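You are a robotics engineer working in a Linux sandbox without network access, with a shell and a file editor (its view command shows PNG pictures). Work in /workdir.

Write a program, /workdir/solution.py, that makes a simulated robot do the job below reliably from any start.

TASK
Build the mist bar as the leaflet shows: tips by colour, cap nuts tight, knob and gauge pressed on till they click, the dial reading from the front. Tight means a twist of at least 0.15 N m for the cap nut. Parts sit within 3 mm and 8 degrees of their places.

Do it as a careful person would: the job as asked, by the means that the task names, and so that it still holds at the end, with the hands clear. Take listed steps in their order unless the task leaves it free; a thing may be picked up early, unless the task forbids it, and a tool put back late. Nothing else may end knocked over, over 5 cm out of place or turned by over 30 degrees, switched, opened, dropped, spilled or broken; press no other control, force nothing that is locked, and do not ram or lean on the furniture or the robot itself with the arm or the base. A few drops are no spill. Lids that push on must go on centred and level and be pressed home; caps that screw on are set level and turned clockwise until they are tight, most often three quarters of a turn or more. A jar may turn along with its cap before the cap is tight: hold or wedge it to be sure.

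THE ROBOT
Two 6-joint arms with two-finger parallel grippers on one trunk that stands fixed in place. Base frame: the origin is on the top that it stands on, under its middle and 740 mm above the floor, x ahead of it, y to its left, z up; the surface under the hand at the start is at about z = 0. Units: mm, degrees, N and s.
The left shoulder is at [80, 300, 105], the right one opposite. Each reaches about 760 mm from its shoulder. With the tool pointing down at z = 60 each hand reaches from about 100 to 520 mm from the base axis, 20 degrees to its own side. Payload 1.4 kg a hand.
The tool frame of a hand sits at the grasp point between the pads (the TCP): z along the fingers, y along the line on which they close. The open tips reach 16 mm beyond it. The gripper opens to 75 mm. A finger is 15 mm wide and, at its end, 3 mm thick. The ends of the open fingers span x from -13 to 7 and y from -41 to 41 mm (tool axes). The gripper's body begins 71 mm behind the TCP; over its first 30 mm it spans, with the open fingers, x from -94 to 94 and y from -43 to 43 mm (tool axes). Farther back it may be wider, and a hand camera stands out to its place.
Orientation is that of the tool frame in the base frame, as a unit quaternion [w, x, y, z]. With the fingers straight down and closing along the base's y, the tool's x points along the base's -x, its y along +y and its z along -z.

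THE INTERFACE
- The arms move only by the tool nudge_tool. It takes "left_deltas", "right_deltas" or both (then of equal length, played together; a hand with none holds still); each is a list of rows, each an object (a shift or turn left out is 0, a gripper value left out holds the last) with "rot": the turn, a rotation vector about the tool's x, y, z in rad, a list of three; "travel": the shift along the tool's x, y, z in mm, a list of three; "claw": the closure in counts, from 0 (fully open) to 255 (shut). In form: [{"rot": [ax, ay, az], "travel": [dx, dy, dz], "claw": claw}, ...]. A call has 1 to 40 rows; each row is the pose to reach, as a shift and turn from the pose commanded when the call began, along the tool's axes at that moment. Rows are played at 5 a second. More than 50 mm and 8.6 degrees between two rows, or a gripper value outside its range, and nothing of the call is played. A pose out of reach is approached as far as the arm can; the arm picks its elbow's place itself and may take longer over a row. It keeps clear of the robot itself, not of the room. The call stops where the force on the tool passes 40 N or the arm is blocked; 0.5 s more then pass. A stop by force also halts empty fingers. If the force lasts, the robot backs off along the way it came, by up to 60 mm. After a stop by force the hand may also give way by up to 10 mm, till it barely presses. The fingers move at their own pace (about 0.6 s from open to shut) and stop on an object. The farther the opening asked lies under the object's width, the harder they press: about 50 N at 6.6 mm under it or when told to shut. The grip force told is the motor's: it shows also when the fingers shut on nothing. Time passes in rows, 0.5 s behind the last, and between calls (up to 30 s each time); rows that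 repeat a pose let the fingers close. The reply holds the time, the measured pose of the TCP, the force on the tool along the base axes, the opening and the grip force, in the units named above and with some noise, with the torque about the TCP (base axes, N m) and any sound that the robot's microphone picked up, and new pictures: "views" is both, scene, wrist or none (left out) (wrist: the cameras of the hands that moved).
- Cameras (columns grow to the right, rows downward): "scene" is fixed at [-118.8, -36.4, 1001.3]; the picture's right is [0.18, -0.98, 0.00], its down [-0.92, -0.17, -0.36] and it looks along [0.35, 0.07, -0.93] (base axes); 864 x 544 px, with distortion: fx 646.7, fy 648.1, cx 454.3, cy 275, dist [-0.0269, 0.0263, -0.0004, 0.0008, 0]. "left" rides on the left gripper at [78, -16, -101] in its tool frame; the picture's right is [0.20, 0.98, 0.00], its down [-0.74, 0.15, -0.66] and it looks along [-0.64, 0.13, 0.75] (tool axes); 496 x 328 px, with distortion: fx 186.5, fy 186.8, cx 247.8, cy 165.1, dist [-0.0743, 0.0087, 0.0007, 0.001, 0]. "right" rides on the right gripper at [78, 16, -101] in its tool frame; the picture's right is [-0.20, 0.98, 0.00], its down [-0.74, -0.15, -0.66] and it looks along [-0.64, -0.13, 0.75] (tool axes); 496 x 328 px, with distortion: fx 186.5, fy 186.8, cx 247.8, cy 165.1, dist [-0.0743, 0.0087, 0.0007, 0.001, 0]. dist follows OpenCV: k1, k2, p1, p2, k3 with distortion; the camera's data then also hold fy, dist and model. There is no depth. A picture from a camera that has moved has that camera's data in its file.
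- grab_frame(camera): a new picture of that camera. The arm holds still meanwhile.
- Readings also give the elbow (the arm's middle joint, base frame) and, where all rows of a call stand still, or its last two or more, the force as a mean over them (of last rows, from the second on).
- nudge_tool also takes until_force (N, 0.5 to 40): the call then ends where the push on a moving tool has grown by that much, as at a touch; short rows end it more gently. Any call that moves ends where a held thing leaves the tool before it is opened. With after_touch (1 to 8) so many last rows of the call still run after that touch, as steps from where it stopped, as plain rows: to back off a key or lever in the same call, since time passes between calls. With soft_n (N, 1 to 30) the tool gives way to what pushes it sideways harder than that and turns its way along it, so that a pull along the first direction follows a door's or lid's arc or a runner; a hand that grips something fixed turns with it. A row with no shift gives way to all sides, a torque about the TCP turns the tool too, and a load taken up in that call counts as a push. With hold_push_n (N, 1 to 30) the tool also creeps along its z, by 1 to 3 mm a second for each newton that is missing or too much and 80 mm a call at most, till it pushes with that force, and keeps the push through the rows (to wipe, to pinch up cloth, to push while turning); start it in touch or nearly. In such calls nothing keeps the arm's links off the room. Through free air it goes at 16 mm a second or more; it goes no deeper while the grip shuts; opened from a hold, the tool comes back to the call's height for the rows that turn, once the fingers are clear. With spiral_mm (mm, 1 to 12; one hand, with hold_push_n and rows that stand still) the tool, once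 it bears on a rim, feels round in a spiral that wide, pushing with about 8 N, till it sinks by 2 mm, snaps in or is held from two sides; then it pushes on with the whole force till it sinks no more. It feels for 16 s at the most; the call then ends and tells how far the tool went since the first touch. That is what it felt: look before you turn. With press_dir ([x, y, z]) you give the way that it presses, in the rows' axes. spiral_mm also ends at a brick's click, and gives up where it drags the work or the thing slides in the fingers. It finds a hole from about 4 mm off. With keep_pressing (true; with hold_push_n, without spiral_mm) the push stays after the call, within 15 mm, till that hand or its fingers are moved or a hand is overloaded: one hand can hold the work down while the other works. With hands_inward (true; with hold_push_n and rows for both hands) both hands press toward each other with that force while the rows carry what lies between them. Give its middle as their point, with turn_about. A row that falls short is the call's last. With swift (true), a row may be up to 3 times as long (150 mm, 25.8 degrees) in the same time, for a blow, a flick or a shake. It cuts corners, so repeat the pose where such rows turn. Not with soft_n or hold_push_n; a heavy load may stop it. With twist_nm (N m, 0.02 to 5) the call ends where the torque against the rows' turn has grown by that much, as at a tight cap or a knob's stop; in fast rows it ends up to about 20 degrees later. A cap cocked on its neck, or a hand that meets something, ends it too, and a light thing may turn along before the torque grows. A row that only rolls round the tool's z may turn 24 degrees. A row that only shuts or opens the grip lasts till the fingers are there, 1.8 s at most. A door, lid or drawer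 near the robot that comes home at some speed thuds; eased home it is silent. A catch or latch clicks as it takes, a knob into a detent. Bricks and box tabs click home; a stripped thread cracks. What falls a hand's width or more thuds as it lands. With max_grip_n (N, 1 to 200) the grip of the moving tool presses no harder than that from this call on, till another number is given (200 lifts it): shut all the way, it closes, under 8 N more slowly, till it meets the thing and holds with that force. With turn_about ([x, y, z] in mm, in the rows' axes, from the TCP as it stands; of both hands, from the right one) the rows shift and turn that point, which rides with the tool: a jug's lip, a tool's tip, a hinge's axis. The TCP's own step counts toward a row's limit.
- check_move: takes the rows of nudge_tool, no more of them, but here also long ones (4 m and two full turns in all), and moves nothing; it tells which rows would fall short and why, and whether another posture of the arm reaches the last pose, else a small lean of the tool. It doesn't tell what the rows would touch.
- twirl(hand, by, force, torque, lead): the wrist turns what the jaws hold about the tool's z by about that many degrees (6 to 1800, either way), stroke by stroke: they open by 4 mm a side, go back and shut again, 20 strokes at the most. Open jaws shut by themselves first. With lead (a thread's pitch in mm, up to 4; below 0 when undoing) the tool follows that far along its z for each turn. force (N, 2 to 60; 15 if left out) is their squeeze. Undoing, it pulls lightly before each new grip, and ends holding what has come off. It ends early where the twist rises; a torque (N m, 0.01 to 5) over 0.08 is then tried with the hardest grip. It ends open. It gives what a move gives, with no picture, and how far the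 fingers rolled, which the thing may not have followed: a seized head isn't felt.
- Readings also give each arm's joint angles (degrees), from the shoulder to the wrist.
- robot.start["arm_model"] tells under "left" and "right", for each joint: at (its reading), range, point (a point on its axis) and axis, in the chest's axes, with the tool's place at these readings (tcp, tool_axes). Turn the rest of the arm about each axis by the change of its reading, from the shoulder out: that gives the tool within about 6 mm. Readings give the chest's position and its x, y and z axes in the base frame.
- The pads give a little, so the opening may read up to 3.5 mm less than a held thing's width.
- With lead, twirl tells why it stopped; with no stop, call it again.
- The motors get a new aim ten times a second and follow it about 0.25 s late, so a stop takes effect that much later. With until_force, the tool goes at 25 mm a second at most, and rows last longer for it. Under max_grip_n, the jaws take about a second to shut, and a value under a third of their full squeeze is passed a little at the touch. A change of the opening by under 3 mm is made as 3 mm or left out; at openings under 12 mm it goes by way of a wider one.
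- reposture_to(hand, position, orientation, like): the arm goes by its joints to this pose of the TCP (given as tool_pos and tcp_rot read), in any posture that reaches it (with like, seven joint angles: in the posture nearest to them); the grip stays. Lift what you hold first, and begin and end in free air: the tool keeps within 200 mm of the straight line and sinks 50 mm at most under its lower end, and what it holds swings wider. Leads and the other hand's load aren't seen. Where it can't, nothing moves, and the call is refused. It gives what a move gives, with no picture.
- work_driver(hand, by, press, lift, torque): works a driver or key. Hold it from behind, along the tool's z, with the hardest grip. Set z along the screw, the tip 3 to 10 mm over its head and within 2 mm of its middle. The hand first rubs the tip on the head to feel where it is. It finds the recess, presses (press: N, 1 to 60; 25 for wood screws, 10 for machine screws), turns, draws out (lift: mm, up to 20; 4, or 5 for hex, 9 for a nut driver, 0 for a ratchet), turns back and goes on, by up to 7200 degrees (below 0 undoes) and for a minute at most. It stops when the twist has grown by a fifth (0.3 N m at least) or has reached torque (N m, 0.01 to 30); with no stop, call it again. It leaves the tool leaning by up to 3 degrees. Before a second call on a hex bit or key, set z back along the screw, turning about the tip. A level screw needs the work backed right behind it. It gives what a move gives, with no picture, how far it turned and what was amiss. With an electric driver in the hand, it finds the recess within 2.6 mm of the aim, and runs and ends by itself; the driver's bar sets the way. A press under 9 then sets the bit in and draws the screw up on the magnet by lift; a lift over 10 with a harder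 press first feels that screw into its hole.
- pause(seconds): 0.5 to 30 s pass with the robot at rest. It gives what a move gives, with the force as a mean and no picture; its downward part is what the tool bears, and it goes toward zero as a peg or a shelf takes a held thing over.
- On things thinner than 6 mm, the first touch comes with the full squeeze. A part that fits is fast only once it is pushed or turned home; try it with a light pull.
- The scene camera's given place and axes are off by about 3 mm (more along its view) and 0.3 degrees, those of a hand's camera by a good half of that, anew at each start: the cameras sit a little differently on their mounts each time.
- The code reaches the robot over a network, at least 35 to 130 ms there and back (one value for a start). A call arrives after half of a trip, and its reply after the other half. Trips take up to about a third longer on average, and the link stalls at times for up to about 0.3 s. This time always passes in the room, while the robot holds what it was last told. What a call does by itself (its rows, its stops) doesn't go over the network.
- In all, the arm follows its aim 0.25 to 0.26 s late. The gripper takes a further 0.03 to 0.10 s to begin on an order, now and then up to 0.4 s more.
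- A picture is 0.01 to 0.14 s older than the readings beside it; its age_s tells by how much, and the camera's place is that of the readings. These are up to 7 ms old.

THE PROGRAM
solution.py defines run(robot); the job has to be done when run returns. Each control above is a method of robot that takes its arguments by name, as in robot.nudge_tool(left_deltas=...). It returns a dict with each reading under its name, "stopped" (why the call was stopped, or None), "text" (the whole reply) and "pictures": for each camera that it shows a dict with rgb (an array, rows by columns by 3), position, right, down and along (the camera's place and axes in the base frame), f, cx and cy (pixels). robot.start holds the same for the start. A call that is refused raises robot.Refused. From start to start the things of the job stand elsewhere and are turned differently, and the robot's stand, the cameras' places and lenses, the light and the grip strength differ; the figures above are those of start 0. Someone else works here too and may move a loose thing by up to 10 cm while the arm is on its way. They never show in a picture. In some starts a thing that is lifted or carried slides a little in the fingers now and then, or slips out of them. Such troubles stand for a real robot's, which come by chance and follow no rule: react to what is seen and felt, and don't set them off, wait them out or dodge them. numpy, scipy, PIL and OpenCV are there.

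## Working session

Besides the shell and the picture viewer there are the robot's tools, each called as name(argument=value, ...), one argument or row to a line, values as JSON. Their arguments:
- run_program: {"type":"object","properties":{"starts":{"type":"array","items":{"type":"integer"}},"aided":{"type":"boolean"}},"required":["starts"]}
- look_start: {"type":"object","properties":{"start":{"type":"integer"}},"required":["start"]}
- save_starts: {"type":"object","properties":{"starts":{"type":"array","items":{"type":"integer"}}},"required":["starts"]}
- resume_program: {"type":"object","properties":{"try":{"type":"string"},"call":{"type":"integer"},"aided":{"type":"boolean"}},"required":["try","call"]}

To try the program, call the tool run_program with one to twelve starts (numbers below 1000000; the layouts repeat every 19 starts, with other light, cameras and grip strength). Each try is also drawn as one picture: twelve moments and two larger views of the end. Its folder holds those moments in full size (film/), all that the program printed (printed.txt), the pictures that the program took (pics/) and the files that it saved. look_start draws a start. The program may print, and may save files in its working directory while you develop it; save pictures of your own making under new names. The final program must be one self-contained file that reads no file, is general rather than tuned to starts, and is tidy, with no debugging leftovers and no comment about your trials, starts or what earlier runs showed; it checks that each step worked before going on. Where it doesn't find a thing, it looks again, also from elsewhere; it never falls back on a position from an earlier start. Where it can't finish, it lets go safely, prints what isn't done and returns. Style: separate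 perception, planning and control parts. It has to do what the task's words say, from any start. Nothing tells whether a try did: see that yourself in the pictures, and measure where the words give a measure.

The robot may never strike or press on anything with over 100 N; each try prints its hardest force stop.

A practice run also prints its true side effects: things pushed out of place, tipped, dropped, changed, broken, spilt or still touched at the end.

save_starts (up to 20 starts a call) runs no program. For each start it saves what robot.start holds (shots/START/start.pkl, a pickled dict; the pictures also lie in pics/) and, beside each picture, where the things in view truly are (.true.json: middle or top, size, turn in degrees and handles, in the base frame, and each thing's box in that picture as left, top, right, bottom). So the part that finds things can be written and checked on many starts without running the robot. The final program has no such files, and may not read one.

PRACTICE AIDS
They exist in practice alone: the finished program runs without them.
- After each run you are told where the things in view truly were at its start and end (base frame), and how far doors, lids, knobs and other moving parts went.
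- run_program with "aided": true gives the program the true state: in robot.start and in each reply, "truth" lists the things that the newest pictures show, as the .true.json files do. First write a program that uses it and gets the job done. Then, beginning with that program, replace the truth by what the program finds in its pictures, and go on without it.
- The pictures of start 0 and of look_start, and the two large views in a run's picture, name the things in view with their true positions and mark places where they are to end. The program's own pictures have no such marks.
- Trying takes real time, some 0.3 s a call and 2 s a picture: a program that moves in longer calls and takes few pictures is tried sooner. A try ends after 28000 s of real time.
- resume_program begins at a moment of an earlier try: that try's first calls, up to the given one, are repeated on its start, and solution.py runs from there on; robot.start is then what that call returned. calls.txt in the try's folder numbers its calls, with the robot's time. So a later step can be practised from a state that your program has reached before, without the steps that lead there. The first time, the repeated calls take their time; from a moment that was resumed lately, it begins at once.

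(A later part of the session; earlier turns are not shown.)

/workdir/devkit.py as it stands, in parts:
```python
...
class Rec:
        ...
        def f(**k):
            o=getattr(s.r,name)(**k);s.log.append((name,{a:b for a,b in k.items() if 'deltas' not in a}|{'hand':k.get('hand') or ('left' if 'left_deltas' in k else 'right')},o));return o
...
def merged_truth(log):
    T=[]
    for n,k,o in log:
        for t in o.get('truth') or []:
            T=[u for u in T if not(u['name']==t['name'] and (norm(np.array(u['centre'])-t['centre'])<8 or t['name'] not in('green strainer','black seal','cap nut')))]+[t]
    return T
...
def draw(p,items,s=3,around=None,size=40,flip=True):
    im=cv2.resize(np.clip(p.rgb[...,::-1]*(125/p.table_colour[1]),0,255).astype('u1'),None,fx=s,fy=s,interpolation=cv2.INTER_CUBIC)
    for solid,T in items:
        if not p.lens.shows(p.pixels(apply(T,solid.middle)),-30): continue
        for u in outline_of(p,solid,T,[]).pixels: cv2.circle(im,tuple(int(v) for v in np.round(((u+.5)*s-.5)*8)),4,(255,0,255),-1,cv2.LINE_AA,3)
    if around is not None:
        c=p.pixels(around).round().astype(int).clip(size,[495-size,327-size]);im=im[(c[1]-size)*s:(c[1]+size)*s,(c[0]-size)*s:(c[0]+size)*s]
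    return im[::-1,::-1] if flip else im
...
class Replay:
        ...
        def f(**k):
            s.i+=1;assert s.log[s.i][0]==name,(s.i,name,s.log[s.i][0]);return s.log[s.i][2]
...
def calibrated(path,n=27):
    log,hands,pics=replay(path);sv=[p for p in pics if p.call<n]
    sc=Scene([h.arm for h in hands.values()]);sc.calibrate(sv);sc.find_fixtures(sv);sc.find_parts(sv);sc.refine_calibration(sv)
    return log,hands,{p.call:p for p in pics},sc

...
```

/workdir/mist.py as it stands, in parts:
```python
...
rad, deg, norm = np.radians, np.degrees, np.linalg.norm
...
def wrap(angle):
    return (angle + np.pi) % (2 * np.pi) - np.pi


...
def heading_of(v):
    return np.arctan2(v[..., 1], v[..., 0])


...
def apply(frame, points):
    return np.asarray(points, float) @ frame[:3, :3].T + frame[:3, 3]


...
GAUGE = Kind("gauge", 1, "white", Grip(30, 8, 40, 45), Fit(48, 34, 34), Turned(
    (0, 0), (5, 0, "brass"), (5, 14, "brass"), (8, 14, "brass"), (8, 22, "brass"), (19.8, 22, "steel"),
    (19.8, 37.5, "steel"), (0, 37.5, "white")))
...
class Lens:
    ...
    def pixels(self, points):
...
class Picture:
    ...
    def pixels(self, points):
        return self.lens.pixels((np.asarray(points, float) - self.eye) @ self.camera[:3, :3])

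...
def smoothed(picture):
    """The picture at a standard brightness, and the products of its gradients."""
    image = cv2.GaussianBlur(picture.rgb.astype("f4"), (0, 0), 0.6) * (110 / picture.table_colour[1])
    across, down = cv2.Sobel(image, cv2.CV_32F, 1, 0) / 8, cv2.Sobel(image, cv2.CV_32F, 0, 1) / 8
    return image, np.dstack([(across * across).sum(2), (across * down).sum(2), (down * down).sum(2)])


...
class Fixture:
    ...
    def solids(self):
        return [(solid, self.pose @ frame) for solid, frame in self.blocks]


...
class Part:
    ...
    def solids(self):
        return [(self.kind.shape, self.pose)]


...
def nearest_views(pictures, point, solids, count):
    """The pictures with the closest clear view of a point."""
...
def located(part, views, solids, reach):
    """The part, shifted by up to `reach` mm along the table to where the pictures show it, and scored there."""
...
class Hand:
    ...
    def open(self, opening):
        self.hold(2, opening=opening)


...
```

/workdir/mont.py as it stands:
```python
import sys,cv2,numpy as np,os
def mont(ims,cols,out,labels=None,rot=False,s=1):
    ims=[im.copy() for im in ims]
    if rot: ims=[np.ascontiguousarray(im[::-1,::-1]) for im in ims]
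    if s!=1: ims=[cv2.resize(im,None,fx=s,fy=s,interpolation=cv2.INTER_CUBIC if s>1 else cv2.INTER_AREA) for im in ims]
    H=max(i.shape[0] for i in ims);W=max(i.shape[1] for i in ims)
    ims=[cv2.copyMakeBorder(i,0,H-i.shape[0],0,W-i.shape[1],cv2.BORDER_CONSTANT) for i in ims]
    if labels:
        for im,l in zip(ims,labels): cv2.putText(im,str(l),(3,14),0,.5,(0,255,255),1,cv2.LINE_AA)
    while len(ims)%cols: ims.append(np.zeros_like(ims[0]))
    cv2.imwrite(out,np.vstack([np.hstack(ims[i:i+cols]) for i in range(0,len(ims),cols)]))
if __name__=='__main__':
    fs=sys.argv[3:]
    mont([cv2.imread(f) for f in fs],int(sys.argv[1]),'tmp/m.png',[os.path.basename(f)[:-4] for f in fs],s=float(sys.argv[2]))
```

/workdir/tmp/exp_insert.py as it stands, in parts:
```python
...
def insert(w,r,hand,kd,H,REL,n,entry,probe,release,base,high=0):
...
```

```bash
cd /workdir; grep -v -e '^   ' runs/019_start2/log.txt | cut -c1-150 | head -30;  grep -e '^   [a-z]*[-0-9]* tool' runs/019_start2/log.txt | cut -c1-210 | sed 's/  */ /g' | awk 'NR<32 || /regrip|press|turn-90/'; sed -n '/^spool/,$p' runs/019_start2/log.txt | grep -v press | cut -c1-120
```

```text
surveyed 27 15
strainer 1 left 45/0 -30/0 call 27
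  take tries 2 miss [ 0.16 -0.74  0.47]
  closed 16.1 mid [ 0.64  0.56 16.44] T(1.8 -0.5 0.6) t0 z0-36
  peck (0.3 0.3 4.6) [-0.7, -0.3, 0.4]
  sunk 1 (0.6 0.3 15.7) tips 48.7 T(0.3 1.0 0.8) t2 z32-69
  left T(0.2 0.0 0.6) t0 z26-62
seal 1 left -15/0 -30/0 call 49
  floor 8.2 err 1.8 [0.3, 2.8, 7.9]
  take tries 2 miss [ 0.52 -0.46 -0.06]
  closed 15.4 mid [-1.32  0.03 12.92] T(3.0 0.8 -0.7) t5 z12-18
  peck (0.6 -0.1 4.8) [1.0, -1.2, 1.1]
  sunk 1 (0.6 0.2 7.1) tips 53.6 T(0.7 0.2 0.7) t3 z55-60
  left T(0.2 0.0 0.1) t0 z53-57
red tip 1 right -60/20 60/20 call 75
  floor 7.0 err 1.3 [-1.1, -2.8, 6.9]
  take tries 2 miss [-0.77 -0.26 -0.62]
  closed 9.9 mid [ 1.84  0.55 15.6 ] T(1.4 -2.4 -0.2) t1 z5-23
  peck (0.4 -0.8 0.2) [-0.4, -1.1, 1.5]
  peck (-0.4 0.2 0.1) [0.6, 1.3, 3.7]
  peck (2.4 -0.4 4.1) [1.1, 3.8, 2.2]
  sunk 0 (2.4 -0.4 4.1) tips 67.0 T(3.2 -0.3 -0.2) t6 z57-77
  left T(0.0 -0.2 0.1) t0 z57-75
cap nut 1 left -60/0 0/0 call 120
  take tries 2 miss [ 0.36 -0.92  0.57]
  closed 30.8 mid [ 0.93  0.57 14.54] T(1.4 2.3 0.6) t0 z0-25
call 140
  left T(0.2 -0.1 3.1) t0 z41-66
spool 0 left -45/0 -30/0 call 224
  take tries 2 miss [ 0.12 -0.51  0.38]
 down30 tool 0/0 [325.48 98.41 104.17] F [1.3, -0.2, 0.4] Tq [-0.01, 0.0, -0.05] lag [ 0.06 -0.19 0.54 -0.61 0.11 0.23] w 31.1 ([326.0, 100.0, 92.0], -38.0, 1) 
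 down20 tool 0/0 [324.81 98.58 93.99] F [0.8, 0.1, 1.2] Tq [0.0, 0.04, 0.0] lag [ 0.15 0.21 -0.06 -0.14 0.11 0.26] w 31.1 ([325.0, 100.0, 82.0], -38.0, 1) 
 down10 tool 0/0 [325.23 98.23 85.16] F [0.4, 0.5, 1.1] Tq [0.03, 0.04, -0.02] lag [ 0.15 0.43 0.02 -0.16 0.12 0.19] w 31.1 ([326.0, 100.0, 73.0], -38.0, 1) 
 down8 tool 0/0 [324.82 98.06 82.46] F [-0.5, 0.5, 0.3] Tq [-0.01, 0.03, -0.01] lag [ 0.08 0.51 0. -0.16 0.11 0.14] w 31.1 ([326.0, 100.0, 70.0], -38.0, 1) 
 down4 tool 0/-1 [324.49 98.57 76.43] F [-1.5, 0.9, -0.6] Tq [0.0, -0.01, -0.05] lag [ 0.13 0.29 -0.01 -0.15 0.11 0.16] w 31.1 ([325.0, 100.0, 64.0], -38.0, 0) 
 down0 tool 0/-1 [324.27 99.07 74.36] F [0.7, 0.4, 0.5] Tq [0.01, 0.03, 0.02] lag [ 0.18 0.3 -0.01 -0.14 0.12 0.21] w 31.1 ([325.0, 101.0, 62.0], -38.0, 0) 
 down-4 tool 0/-1 [323.97 98.89 72.65] F [1.6, -0.4, 3.3] Tq [0.08, 0.0, 0.01] lag [ 0.12 0.46 0.31 -0.58 0.11 0.16] w 31.1 ([325.0, 101.0, 61.0], -38.0, 0) 
 down-8 tool 0/0 [323.74 98.82 72.29] F [2.5, -2.1, 7.1] Tq [0.12, -0.01, 0.03] lag [ 0.09 1.02 0.83 -1.13 0.13 0.15] w 31.1 ([325.0, 101.0, 60.0], -38.0, 1) 
 down-12 tool 0/0 [324.05 99.83 71.66] F [0.5, 0.0, 10.1] Tq [0.16, 0.06, 0.03] lag [ 0.27 1.81 1.01 -1.48 0.13 0.2 ] w 31.1 ([324.0, 101.0, 60.0], -38.0, 1) 
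 wiggled tool 0/0 [323.39 98.68 71.75] F [-0.9, 0.6, 7.3] Tq [0.06, -0.09, -0.01] lag [-0. 1.83 1.02 -1.46 0. -0.03] w 31.1 ([324.0, 101.0, 60.0], -38.0, 1) 
 turn-15 tool -14/0 [323.57 100.55 72.16] F [-1.2, 1.8, 3.7] Tq [0.0, -0.02, 0.04] lag [-0.01 1.09 0.33 -1.2 0.26 -0.52] w 31.1 ([324.0, 102.0, 60.0], -53.0, 1) 
 turn-30 tool -29/0 [324.3 100.24 71.99] F [-3.7, 1.7, 1.8] Tq [0.01, -0.11, 0.02] lag [-0.02 1.02 0.31 -0.99 -0.02 -0.47] w 31.1 ([325.0, 103.0, 60.0], -68.0, 1) 
 turn-45 tool -44/0 [325.69 99.93 72.29] F [-1.5, 1.0, 2.2] Tq [-0.01, 0.0, 0.0] lag [ 0.14 0.92 0.6 -0.96 -0.09 -0.21] w 31.1 ([327.0, 102.0, 60.0], -83.0, 1) 
 turn-60 tool -60/1 [325.78 98.38 68.35] F [0.6, 0.7, 1.0] Tq [0.09, 0.1, 0.04] lag [ 0.12 0.81 -0.15 0.27 0.07 -0.14] w 31.1 ([327.0, 100.0, 55.0], -98.0, 0) 
 turn-75 tool -74/1 [325.43 98.11 67.99] F [0.0, 0.5, 4.1] Tq [-0.22, 0.03, 0.05] lag [ 0.13 0.84 0.65 -0.5 -0.04 -0.49] w 30.8 ([327.0, 100.0, 55.0], -113.0, 0) 
 turn-90 tool -89/1 [325.57 98.13 67.89] F [0.9, -1.6, 3.6] Tq [0.17, 0.01, 0.03] lag [ 0.24 0.75 0.86 -0.51 -0.02 -0.46] w 30.8 ([327.0, 100.0, 55.0], -128.0, 0) 
 regrip tool 0/0 [324.54 99.75 67.32] F [-1.0, -1.3, -0.6] Tq [0.01, -0.08, 0.02] lag [-0.09 -0.07 -0.07 -0.13 -0.05 0.12] w 31.3 ([327.0, 100.0, 55.0], -128.0, 0) 
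 turn-15 tool -14/0 [324.11 99.29 66.59] F [-2.5, 1.4, 3.1] Tq [0.02, -0.14, 0.04] lag [-0.01 1.07 0.13 -0.67 0.48 -0.59] w 31.3 ([327.0, 100.0, 55.0], -142.0, 0) 
 turn-30 tool -29/0 [324.05 99.48 66.55] F [-1.5, 1.3, 2.4] Tq [-0.07, -0.2, 0.04] lag [ 0.02 1.08 0.28 -0.9 0.29 -0.52] w 31.3 ([327.0, 100.0, 55.0], -157.0, 0) 
 turn-45 tool -44/0 [324.28 99.86 66.43] F [-4.0, 3.0, 2.0] Tq [-0.03, -0.01, 0.0] lag [ 0.09 0.97 0.4 -0.99 0.05 -0.58] w 31.3 ([327.0, 100.0, 55.0], -172.0, 0) 
 turn-60 tool -59/0 [324.7 100.13 66.48] F [-0.1, -0.8, 3.8] Tq [-0.01, 0.0, 0.01] lag [ 0.26 0.91 0.55 -1.01 0.04 -0.44] w 31.3 ([327.0, 100.0, 55.0], 173.0, 0) 
 turn-75 tool -74/0 [324.95 100.36 66.44] F [1.1, 0.6, 4.9] Tq [-0.08, -0.07, 0.05] lag [ 0.26 0.78 0.72 -1.04 -0.2 -0.27] w 31.3 ([327.0, 100.0, 55.0], 158.0, 0) 
 turn-90 tool -89/1 [325.48 100.28 66.62] F [2.0, -1.0, 4.5] Tq [-0.09, 0.12, 0.06] lag [ 0.34 0.72 0.89 -0.92 -0.31 -0.29] w 31.3 ([327.0, 100.0, 55.0], 143.0, 0) 
 regrip tool 0/0 [325.42 99.04 66.6 ] F [-1.7, 0.6, -0.1] Tq [-0.03, -0.11, 0.03] lag [ 0.13 0.16 -0.14 -0.1 -0.11 0.07] w 31.3 ([327.0, 100.0, 55.0], 143.0, 0) 
 turn-15 tool -14/0 [325.36 99.07 65.82] F [-1.1, 0.8, 2.2] Tq [0.15, -0.03, 0.04] lag [ 0.17 1.04 0.19 -0.49 0.61 -0.77] w 31.3 ([327.0, 100.0, 55.0], 129.0, 0) 
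 turn-30 tool -29/1 [325.3 98.78 65.68] F [-1.3, 2.2, 4.2] Tq [-0.15, -0.11, 0.04] lag [ 0.08 1. 0.4 -0.68 0.38 -0.4 ] w 31.3 ([327.0, 100.0, 55.0], 114.0, 0) 
 turn-45 tool -44/1 [325.23 98.98 65.84] F [-0.7, 1.7, 3.3] Tq [-0.11, -0.03, 0.06] lag [ 0.18 0.99 0.49 -0.79 0.32 -0.34] w 31.3 ([327.0, 100.0, 55.0], 99.0, 0) 
 turn-60 tool -59/1 [325.36 99.06 66.1 ] F [1.2, -0.2, 4.6] Tq [0.1, 0.05, 0.01] lag [ 0.27 0.91 0.64 -0.84 0.23 -0.29] w 31.3 ([327.0, 100.0, 55.0], 84.0, 0) 
 turn-75 tool -74/0 [325.55 98.87 65.9 ] F [0.9, -0.6, 5.6] Tq [-0.06, 0.13, 0.06] lag [ 0.16 0.55 1.01 -0.99 -0.22 -0.51] w 31.3 ([327.0, 100.0, 55.0], 69.0, 0) 
 turn-90 tool -89/1 [325.51 98.92 65.81] F [0.1, -0.3, 5.6] Tq [0.06, 0.04, 0.07] lag [ 0.1 0.58 1.01 -0.83 -0.45 -0.34] w 31.3 ([327.0, 100.0, 55.0], 54.0, 0) 
 regrip tool 1/1 [325.78 99.74 66.31] F [0.7, -1.7, 0.2] Tq [0.14, -0.04, -0.04] lag [-0.1 -0.02 -0.19 0.02 0.01 0.12] w 31.3 ([327.0, 100.0, 55.0], 54.0, 0) 
 turn-90 tool -89/1 [325.47 99.43 65.54] F [1.5, -0.9, 5.7] Tq [0.11, 0.07, 0.06] lag [ 0.19 0.93 0.62 -0.5 -0.38 -0.28] w 31.3 ([327.0, 100.0, 54.0], -36.0, 0) 
 regrip tool 1/0 [326.19 99.23 65.63] F [0.2, -1.0, 0.0] Tq [-0.01, 0.05, -0.02] lag [-0.2 -0.28 -0.21 0.09 -0.26 -0.01] w 31.3 ([327.0, 100.0, 54.0], -36.0, 0) 
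 turn-90 tool -89/1 [325.64 98.71 64.45] F [1.5, -1.2, 3.8] Tq [0.03, -0.01, 0.04] lag [ 0.34 0.63 1.03 -0.74 -0.03 -0.61] w 31.3 ([327.0, 100.0, 54.0], -125.0, 0) 
 regrip tool 0/0 [325.61 99.36 64.11] F [0.5, -1.7, 0.7] Tq [0.01, -0.01, -0.02] lag [-0.11 -0.22 0.21 -0.18 -0.17 0.16] w 31.3 ([327.0, 100.0, 54.0], -125.0, 0) 
 turn-90 tool -89/1 [326.04 99.82 63.06] F [0.4, 0.2, 4.3] Tq [0.06, 0.16, 0.04] lag [ 0.33 0.79 0.76 -0.63 -0.32 -0.11] w 31.3 ([327.0, 100.0, 53.0], 146.0, 0) 
 regrip tool 0/0 [325. 99.29 61.91] F [-0.1, -0.4, 0.4] Tq [0.06, 0.04, 0.0] lag [-0.18 -0.14 -0.09 0.06 -0.18 0.14] w 31.3 ([327.0, 100.0, 54.0], 146.0, 0) 
 turn-90 tool -89/0 [325.29 99.54 60.74] F [2.4, -2.5, 5.6] Tq [0.11, 0.03, 0.02] lag [ 0.11 0.66 0.91 -0.88 -0.52 -0.29] w 31.5 ([327.0, 100.0, 53.0], 57.0, 0) 
 regrip tool 0/0 [325.74 99.85 60.17] F [0.6, -1.0, 0.1] Tq [0.06, -0.05, -0.04] lag [-0.06 0.19 -0.39 0.34 0.19 0.06] w 31.3 ([327.0, 100.0, 53.0], 57.0, 0) 
 press3 tool -30/-1 [325.29 164.48 73.93] F [0.1, -0.5, 0.5] Tq [0.04, 0.03, 0.03] lag [ 0.02 0.3 0.3 -0.38 -0.01 -0. ] w 33.1 ([327.0, 164.0, 63.0], 91.0, 1) 
 press6 tool -30/-2 [325.38 164.88 69.29] F [-1.4, 0.7, 2.9] Tq [-0.01, -0.11, 0.02] lag [ 0.02 0.78 0.2 -0.92 -0.11 -0.03] w 33.1 ([327.0, 165.0, 58.0], 91.0, 2) 
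 press10 tool -30/-2 [325.57 164.98 68.19] F [-0.8, -0.1, 7.6] Tq [0.01, 0.0, 0.01] lag [ 0.01 1.84 1.24 -2.67 -0.07 -0.02] w 33.1 ([327.0, 165.0, 58.0], 91.0, 2) 
 press15 tool -30/-2 [325.57 164.49 67.38] F [-0.1, 0.1, 13.5] Tq [0.05, 0.05, 0.01] lag [-0.07 2.8 2.01 -4.19 -0.05 -0.05] w 33.1 ([327.0, 165.0, 58.0], 91.0, 2) 
 press20 tool -30/-2 [325.47 164.7 66.09] F [1.1, -0.2, 18.7] Tq [-0.26, 0.16, -0.02] lag [ 0. 3.79 2.55 -5.54 -0.11 -0. ] w 32.9 ([327.0, 165.0, 57.0], 91.0, 1) heard: snap
 press25 tool -30/-2 [325.47 164.31 65.4 ] F [0.2, 0.6, 24.8] Tq [-0.27, 0.12, 0.03] lag [-0.05 4.67 3.47 -7.18 -0.09 -0.05] w 32.9 ([327.0, 165.0, 57.0], 91.0, 1) 
spool 0 left -45/0 -30/0 call 224
  take tries 2 miss [ 0.12 -0.51  0.38]
  closed 12.9 mid [ 1.44  0.57 11.44] T(1.1 1.4 -0.0) t1 z0-38
   hover 4 (-1.2 -3.7 -2.2) lean 8 T(1.6 -0.1 6.0) t3 z56-95
   rim z 5.7 then (4.1 -3.0 0.1) T(5.3 0.0 0.4) t2 z48-86
   hover 2 (-0.8 0.5 -3.6) lean 8 T(4.9 0.9 0.6) t3 z51-90
  peck (3.4 0.8 2.0) [0.1, 0.5, 2.3]
   hover 4 (0.8 -3.8 -1.9) lean 18 T(5.5 -0.6 4.0) t4 z52-91
   rim z -4.8 then (-9.8 -3.2 0.0) T(0.6 0.9 0.0) t3 z48-87
   hover 5 (-0.3 0.1 -3.3) lean 1 T(1.2 0.1 0.7) t1 z51-90
  peck (1.1 -0.3 8.4) [-5.0, 1.7, -1.4]
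  sunk 1 (1.4 -0.5 16.0) tips 50.7 T(0.9 -0.5 5.8) t2 z36-75
  left T(0.3 0.1 0.0) t0 z22-60
knob 0 left 15/0 -30/0 call 262
  floor 5.0 err -0.7 [-2.3, -0.7, 2.8]
  take tries 4 miss [-0.07 -0.25 -0.01]
  closed 32.9 mid [-0.87  0.9  11.51] T(2.0 0.8 1.0) t0 z0-18
   hover 3 (-1.0 -5.0 -1.3) lean 2 T(0.4 -0.5 -0.1) t2 z60-80
   rim z -0.7 then (-0.1 -4.6 0.0) T(0.2 -0.6 0.3) t2 z59-79
   hover 3 (0.0 0.5 -2.9) lean 23 T(1.5 0.5 1.1) t1 z63-81
  peck (-0.3 1.0 0.1) [-0.7, 1.0, 5.3]
   rim z 0.1 then (-0.0 1.1 -0.3) T(0.4 0.6 0.6) t2 z59-79
   hover 2 (0.5 -0.2 -1.9) lean 22 T(1.3 0.7 1.0) t1 z61-80
  peck (0.2 -0.4 -0.3) [-0.9, 0.3, 3.3]
   rim z -0.3 then (0.3 -0.5 -0.3) T(1.0 0.5 0.6) t2 z59-79
   hover 4 (-1.8 0.6 -2.0) lean 23 T(1.0 0.2 0.9) t1 z62-80
  peck (-2.6 1.4 4.0) [-0.7, 0.8, 0.4]
  left T(0.3 0.1 -2.8) t0 z48-66
```

View /workdir/runs/019_start2/shots.png

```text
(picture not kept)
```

```bash
cd /workdir; sed -n '139,156p' runs/019_start2/calls.txt | cut -c1-150
cat > solution.py <<'E'
import sys
sys.path.insert(0,'/workdir')
from devkit import *
def note(o): return ' | '.join(l for l in o['text'].split('\n') if not l.startswith(('left','right','time_s','chest')) and 'pics/' not in l)[:330]
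def run(robot):
    log=open('log.txt','w')
    def st(o):
        g=robot.grab_frame(camera='left');t=[t for t in g['truth'] if t['name']=='cap nut' and abs(t['centre'][0]-327)<20]
        print(o['time_s'],o['left_tool_pos'],o['left_joint angles'],o['left_force'],o['left_ft_torque'],o['left_width'],t and(t[0]['centre'],t[0]['yaw'],t[0]['foot_top_z']),note(o),file=log,flush=True)
    st(robot.start)
    for i in range(8):
        o=robot.twirl(hand='left',by=270,force=15,torque=.25,lead=1.5);st(o)
E
```

```text
139 269.5 s nudge_tool
140 270.8 s nudge_tool
141 271.9 s nudge_tool
142 273.1 s nudge_tool
143 274.3 s nudge_tool
144 276.0 s nudge_tool
145 277.2 s nudge_tool
146 278.0 s nudge_tool
147 279.2 s nudge_tool
148 283.0 s nudge_tool
149 284.8 s nudge_tool
150 286.0 s nudge_tool
151 287.2 s nudge_tool
152 288.4 s nudge_tool
153 289.6 s nudge_tool
154 290.8 s nudge_tool
155 292.0 s nudge_tool
156 292.8 s nudge_tool
```

resume_program(
  try="019_start2",
  call=150,
  aided=true,
)

```text
start 2: the program ran to its end; ended at 638 s after 17 calls; force stops 0; side effects: mist nut1 is still touched; picture: runs/020_start2/film.png
truly, at the start (base frame, mm): green strainer middle [224.0, 445.0, 18.0], turned 172.0 degrees; black seal middle [171.0, 293.0, 14.0], turned -86.0 degrees; red spray tip middle [201.0, -269.0, 13.0], turned -65.0 degrees; green strainer middle [281.0, 72.0, 18.0], turned 92.0 degrees; black seal middle [175.0, 238.0, 14.0], turned -86.0 degrees; green strainer middle [399.0, 184.0, 18.0], turned -116.0 degrees; black seal middle [179.0, 183.0, 14.0], turned -86.0 degrees; brass valve spool middle [262.0, 33.0, 19.0], turned -176.0 degrees; cap nut middle [222.0, 103.0, 13.0], turned 81.0 degrees; cap nut middle [193.0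, 44.0, 13.0], turned -98.0 degrees; cap nut middle [183.0, -43.0, 13.0], turned -111.0 degrees; orange valve knob middle [402.0, 328.0, 9.0], turned 136.0 degrees; pressure gauge middle [249.0, -231.0, 23.0], turned -65.0 degrees; leaflet middle [511.0, -76.0, 133.0], turned -99.0 degrees; tip board middle [207.0, -206.0, 7.0], turned -65.0 degrees; strainer board middle [201.0, 240.0, 9.0], turned -86.0 degrees
truly, at the end (base frame, mm): black seal middle [171.0, 293.0, 14.0], turned -86.0 degrees; red spray tip middle [327.0, 101.0, 66.0], turned 53.0 degrees; green strainer middle [281.0, 72.0, 18.0], turned 92.0 degrees; black seal middle [175.0, 238.0, 14.0], turned -86.0 degrees; yellow spray tip middle [155.0, -169.0, 13.0], turned -65.0 degrees; blue spray tip middle [178.0, -219.0, 13.0], turned -65.0 degrees; brass valve spool middle [262.0, 33.0, 19.0], turned -176.0 degrees; cap nut middle [222.0, 103.0, 13.0], turned 81.0 degrees; cap nut middle [327.0, 100.0, 55.0], turned 134.0 degrees; cap nut middle [183.0, -43.0, 13.0], turned -111.0 degrees; orange valve knob middle [402.0, 328.0, 9.0], turned 136.0 degrees; pressure gauge middle [249.0, -231.0, 23.0], turned -65.0 degrees; strainer board middle [201.0, 240.0, 9.0], turned -86.0 degrees; tip board middle [207.0, -206.0, 7.0], turned -65.0 degrees; leaflet middle [511.0, -76.0, 133.0], turned -99.0 degrees
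```

```bash
cd /workdir; cat runs/020*/log.txt
```

```text
286.0 [322.6, 91.7, 68.3] [35.2, 20.4, 0.0, 93.0, 62.9, 88.4, 18.7] [-2.1, 1.1, 2.5] [-0.01, -0.17, 0.03] 31.3 ([327.0, 100.0, 55.0], -142.0, [43.0, 68.0]) 
346.4 [321.2, 84.3, 57.8] [46.2, 10.0, 0.0, 109.4, 58.8, 90.2, -117.5] [0.6, -0.2, -0.1] [0.05, 0.01, 0.01] 74.5 ([327.0, 100.0, 55.0], 97.0, [42.0, 67.0]) fingers rolled: 122.0 | strokes: 4
418.3 [317.5, 82.5, 62.0] [47.4, 9.5, 0.0, 109.0, 59.9, 91.1, -117.6] [-0.3, 0.4, 0.8] [0.1, 0.01, 0.0] 75.0 ([327.0, 100.0, 55.0], 95.0, [42.0, 67.0]) fingers rolled: 3.0 | strokes: 3
494.3 [312.9, 85.9, 55.3] [48.0, 9.7, 0.0, 110.4, 59.5, 91.9, -117.2] [0.6, -0.3, 1.1] [0.05, 0.09, 0.01] 75.0 ([327.0, 100.0, 55.0], 97.0, [42.0, 67.0]) fingers rolled: 3.0 | strokes: 3
571.5 [310.6, 81.8, 67.5] [48.8, 9.1, 0.0, 108.3, 62.1, 92.0, -117.7] [-0.1, 0.1, -0.2] [0.05, 0.01, 0.01] 75.0 ([327.0, 100.0, 55.0], 106.0, [42.0, 67.0]) fingers rolled: 3.0 | strokes: 3
630.9 [299.9, 80.1, 57.9] [49.8, 9.0, 0.0, 110.4, 61.1, 90.7, -117.6] [-0.7, -0.7, 0.5] [0.02, -0.04, 0.03] 0.0 ([327.0, 100.0, 55.0], 134.0, [42.0, 67.0]) fingers rolled: 1.0 | strokes: 1 | stopped: the grip shut on nothing
633.0 [299.9, 80.1, 57.9] [49.8, 9.0, 0.0, 110.4, 61.1, 90.7, -117.6] [0.1, -0.7, 0.0] [-0.01, 0.02, 0.02] 0.0 ([327.0, 100.0, 55.0], 134.0, [42.0, 67.0]) fingers rolled: 0.0 | strokes: 0 | stopped: the jaws are shut, and hold nothing
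635.2 [299.9, 80.1, 57.9] [49.8, 9.0, 0.0, 110.4, 61.1, 90.7, -117.6] [-0.3, -0.6, 0.3] [0.0, 0.0, 0.01] 0.0 ([327.0, 100.0, 55.0], 134.0, [42.0, 67.0]) fingers rolled: 0.0 | strokes: 0 | stopped: the jaws are shut, and hold nothing
637.4 [299.9, 80.1, 57.9] [49.8, 9.0, 0.0, 110.4, 61.0, 90.7, -117.6] [0.9, 0.4, 0.0] [0.03, 0.0, -0.02] 0.0 ([327.0, 100.0, 55.0], 134.0, [42.0, 67.0]) fingers rolled: 0.0 | strokes: 0 | stopped: the jaws are shut, and hold nothing
```

```bash
cd /workdir
cat > w3.py <<'E'
from devkit import *
def needle(p,F):
    a=rad(np.arange(0,360,2));r=np.arange(3,12.1,1)
    pts=np.stack([np.outer(np.cos(a),r),np.outer(np.sin(a),r),np.full((len(a),len(r)),GAUGE.shape.top)],-1)
    g=cv2.remap(smoothed(p)[0][...,1],p.pixels(apply(F,pts)).astype('f4'),None,cv2.INTER_LINEAR)
    dark=1-g/np.median(g,0)
    prof=np.sort(dark,1)[:,:6].mean(1)
    return a[prof.argmax()],prof.max(),np.sort(prof)[-12]
ims=[]
for k in(0,3,5,8,11,14,17):
    path=f'runs/{"009" if k<10 else "010"}_start{k}/log.pkl'
    log,hands,pics,sc=calibrated(path,99)
    g=[p for p in sc.loose if p.kind is GAUGE][0];t=[t for t in merged_truth(log) if t['name']=='pressure gauge'][0]
    out=[]
    for v in nearest_views(list(pics.values()),g.middle,sc.solids(g),4):
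        F=located(g,[v],sc.solids(g),3).pose
        a,s,s2=needle(v,F);out.append('%d:%.0f(%.2f %.2f)'%(norm(v.eye-g.middle),deg(wrap(a+heading_of(F[:3,0])-rad(t['yaw']))),s,s2))
        ims.append(draw(v,[],4,apply(F,(0,0,37)),22))
    print(k,len(sc.loose),t['yaw'],out)
mont(ims,8,'tmp/m.png')
E
OMP_NUM_THREADS=1 python3 w3.py
```

```text
0 15 -104.0 ['217:-134(0.31 0.04)', '219:-142(0.19 0.02)', '245:-142(0.12 0.03)', '272:-134(0.21 0.04)']
3 15 -96.0 ['224:-142(0.16 0.06)', '246:-140(0.20 0.05)', '271:-132(0.15 0.05)', '275:-138(0.23 0.05)']
5 15 -86.0 ['208:-138(0.38 0.07)', '220:-138(0.34 0.03)', '312:-112(1.00 1.00)', '325:-134(0.20 0.07)']
8 15 -100.0 ['203:-140(0.32 0.01)', '218:-140(0.35 0.02)', '232:-138(0.38 0.04)', '243:-112(0.56 0.53)']
11 15 -110.0 ['256:-130(0.15 0.09)', '271:-138(0.22 0.09)', '279:-136(0.24 0.04)', '315:-124(0.14 0.12)']
14 15 -89.0 ['217:-139(0.22 0.02)', '242:-135(0.12 0.01)', '243:-141(0.03 0.01)', '280:-139(0.07 0.02)']
17 15 -99.0 ['215:-135(0.24 0.05)', '235:-143(0.14 0.07)', '236:-139(0.15 0.06)', '274:29(0.12 0.11)']
```

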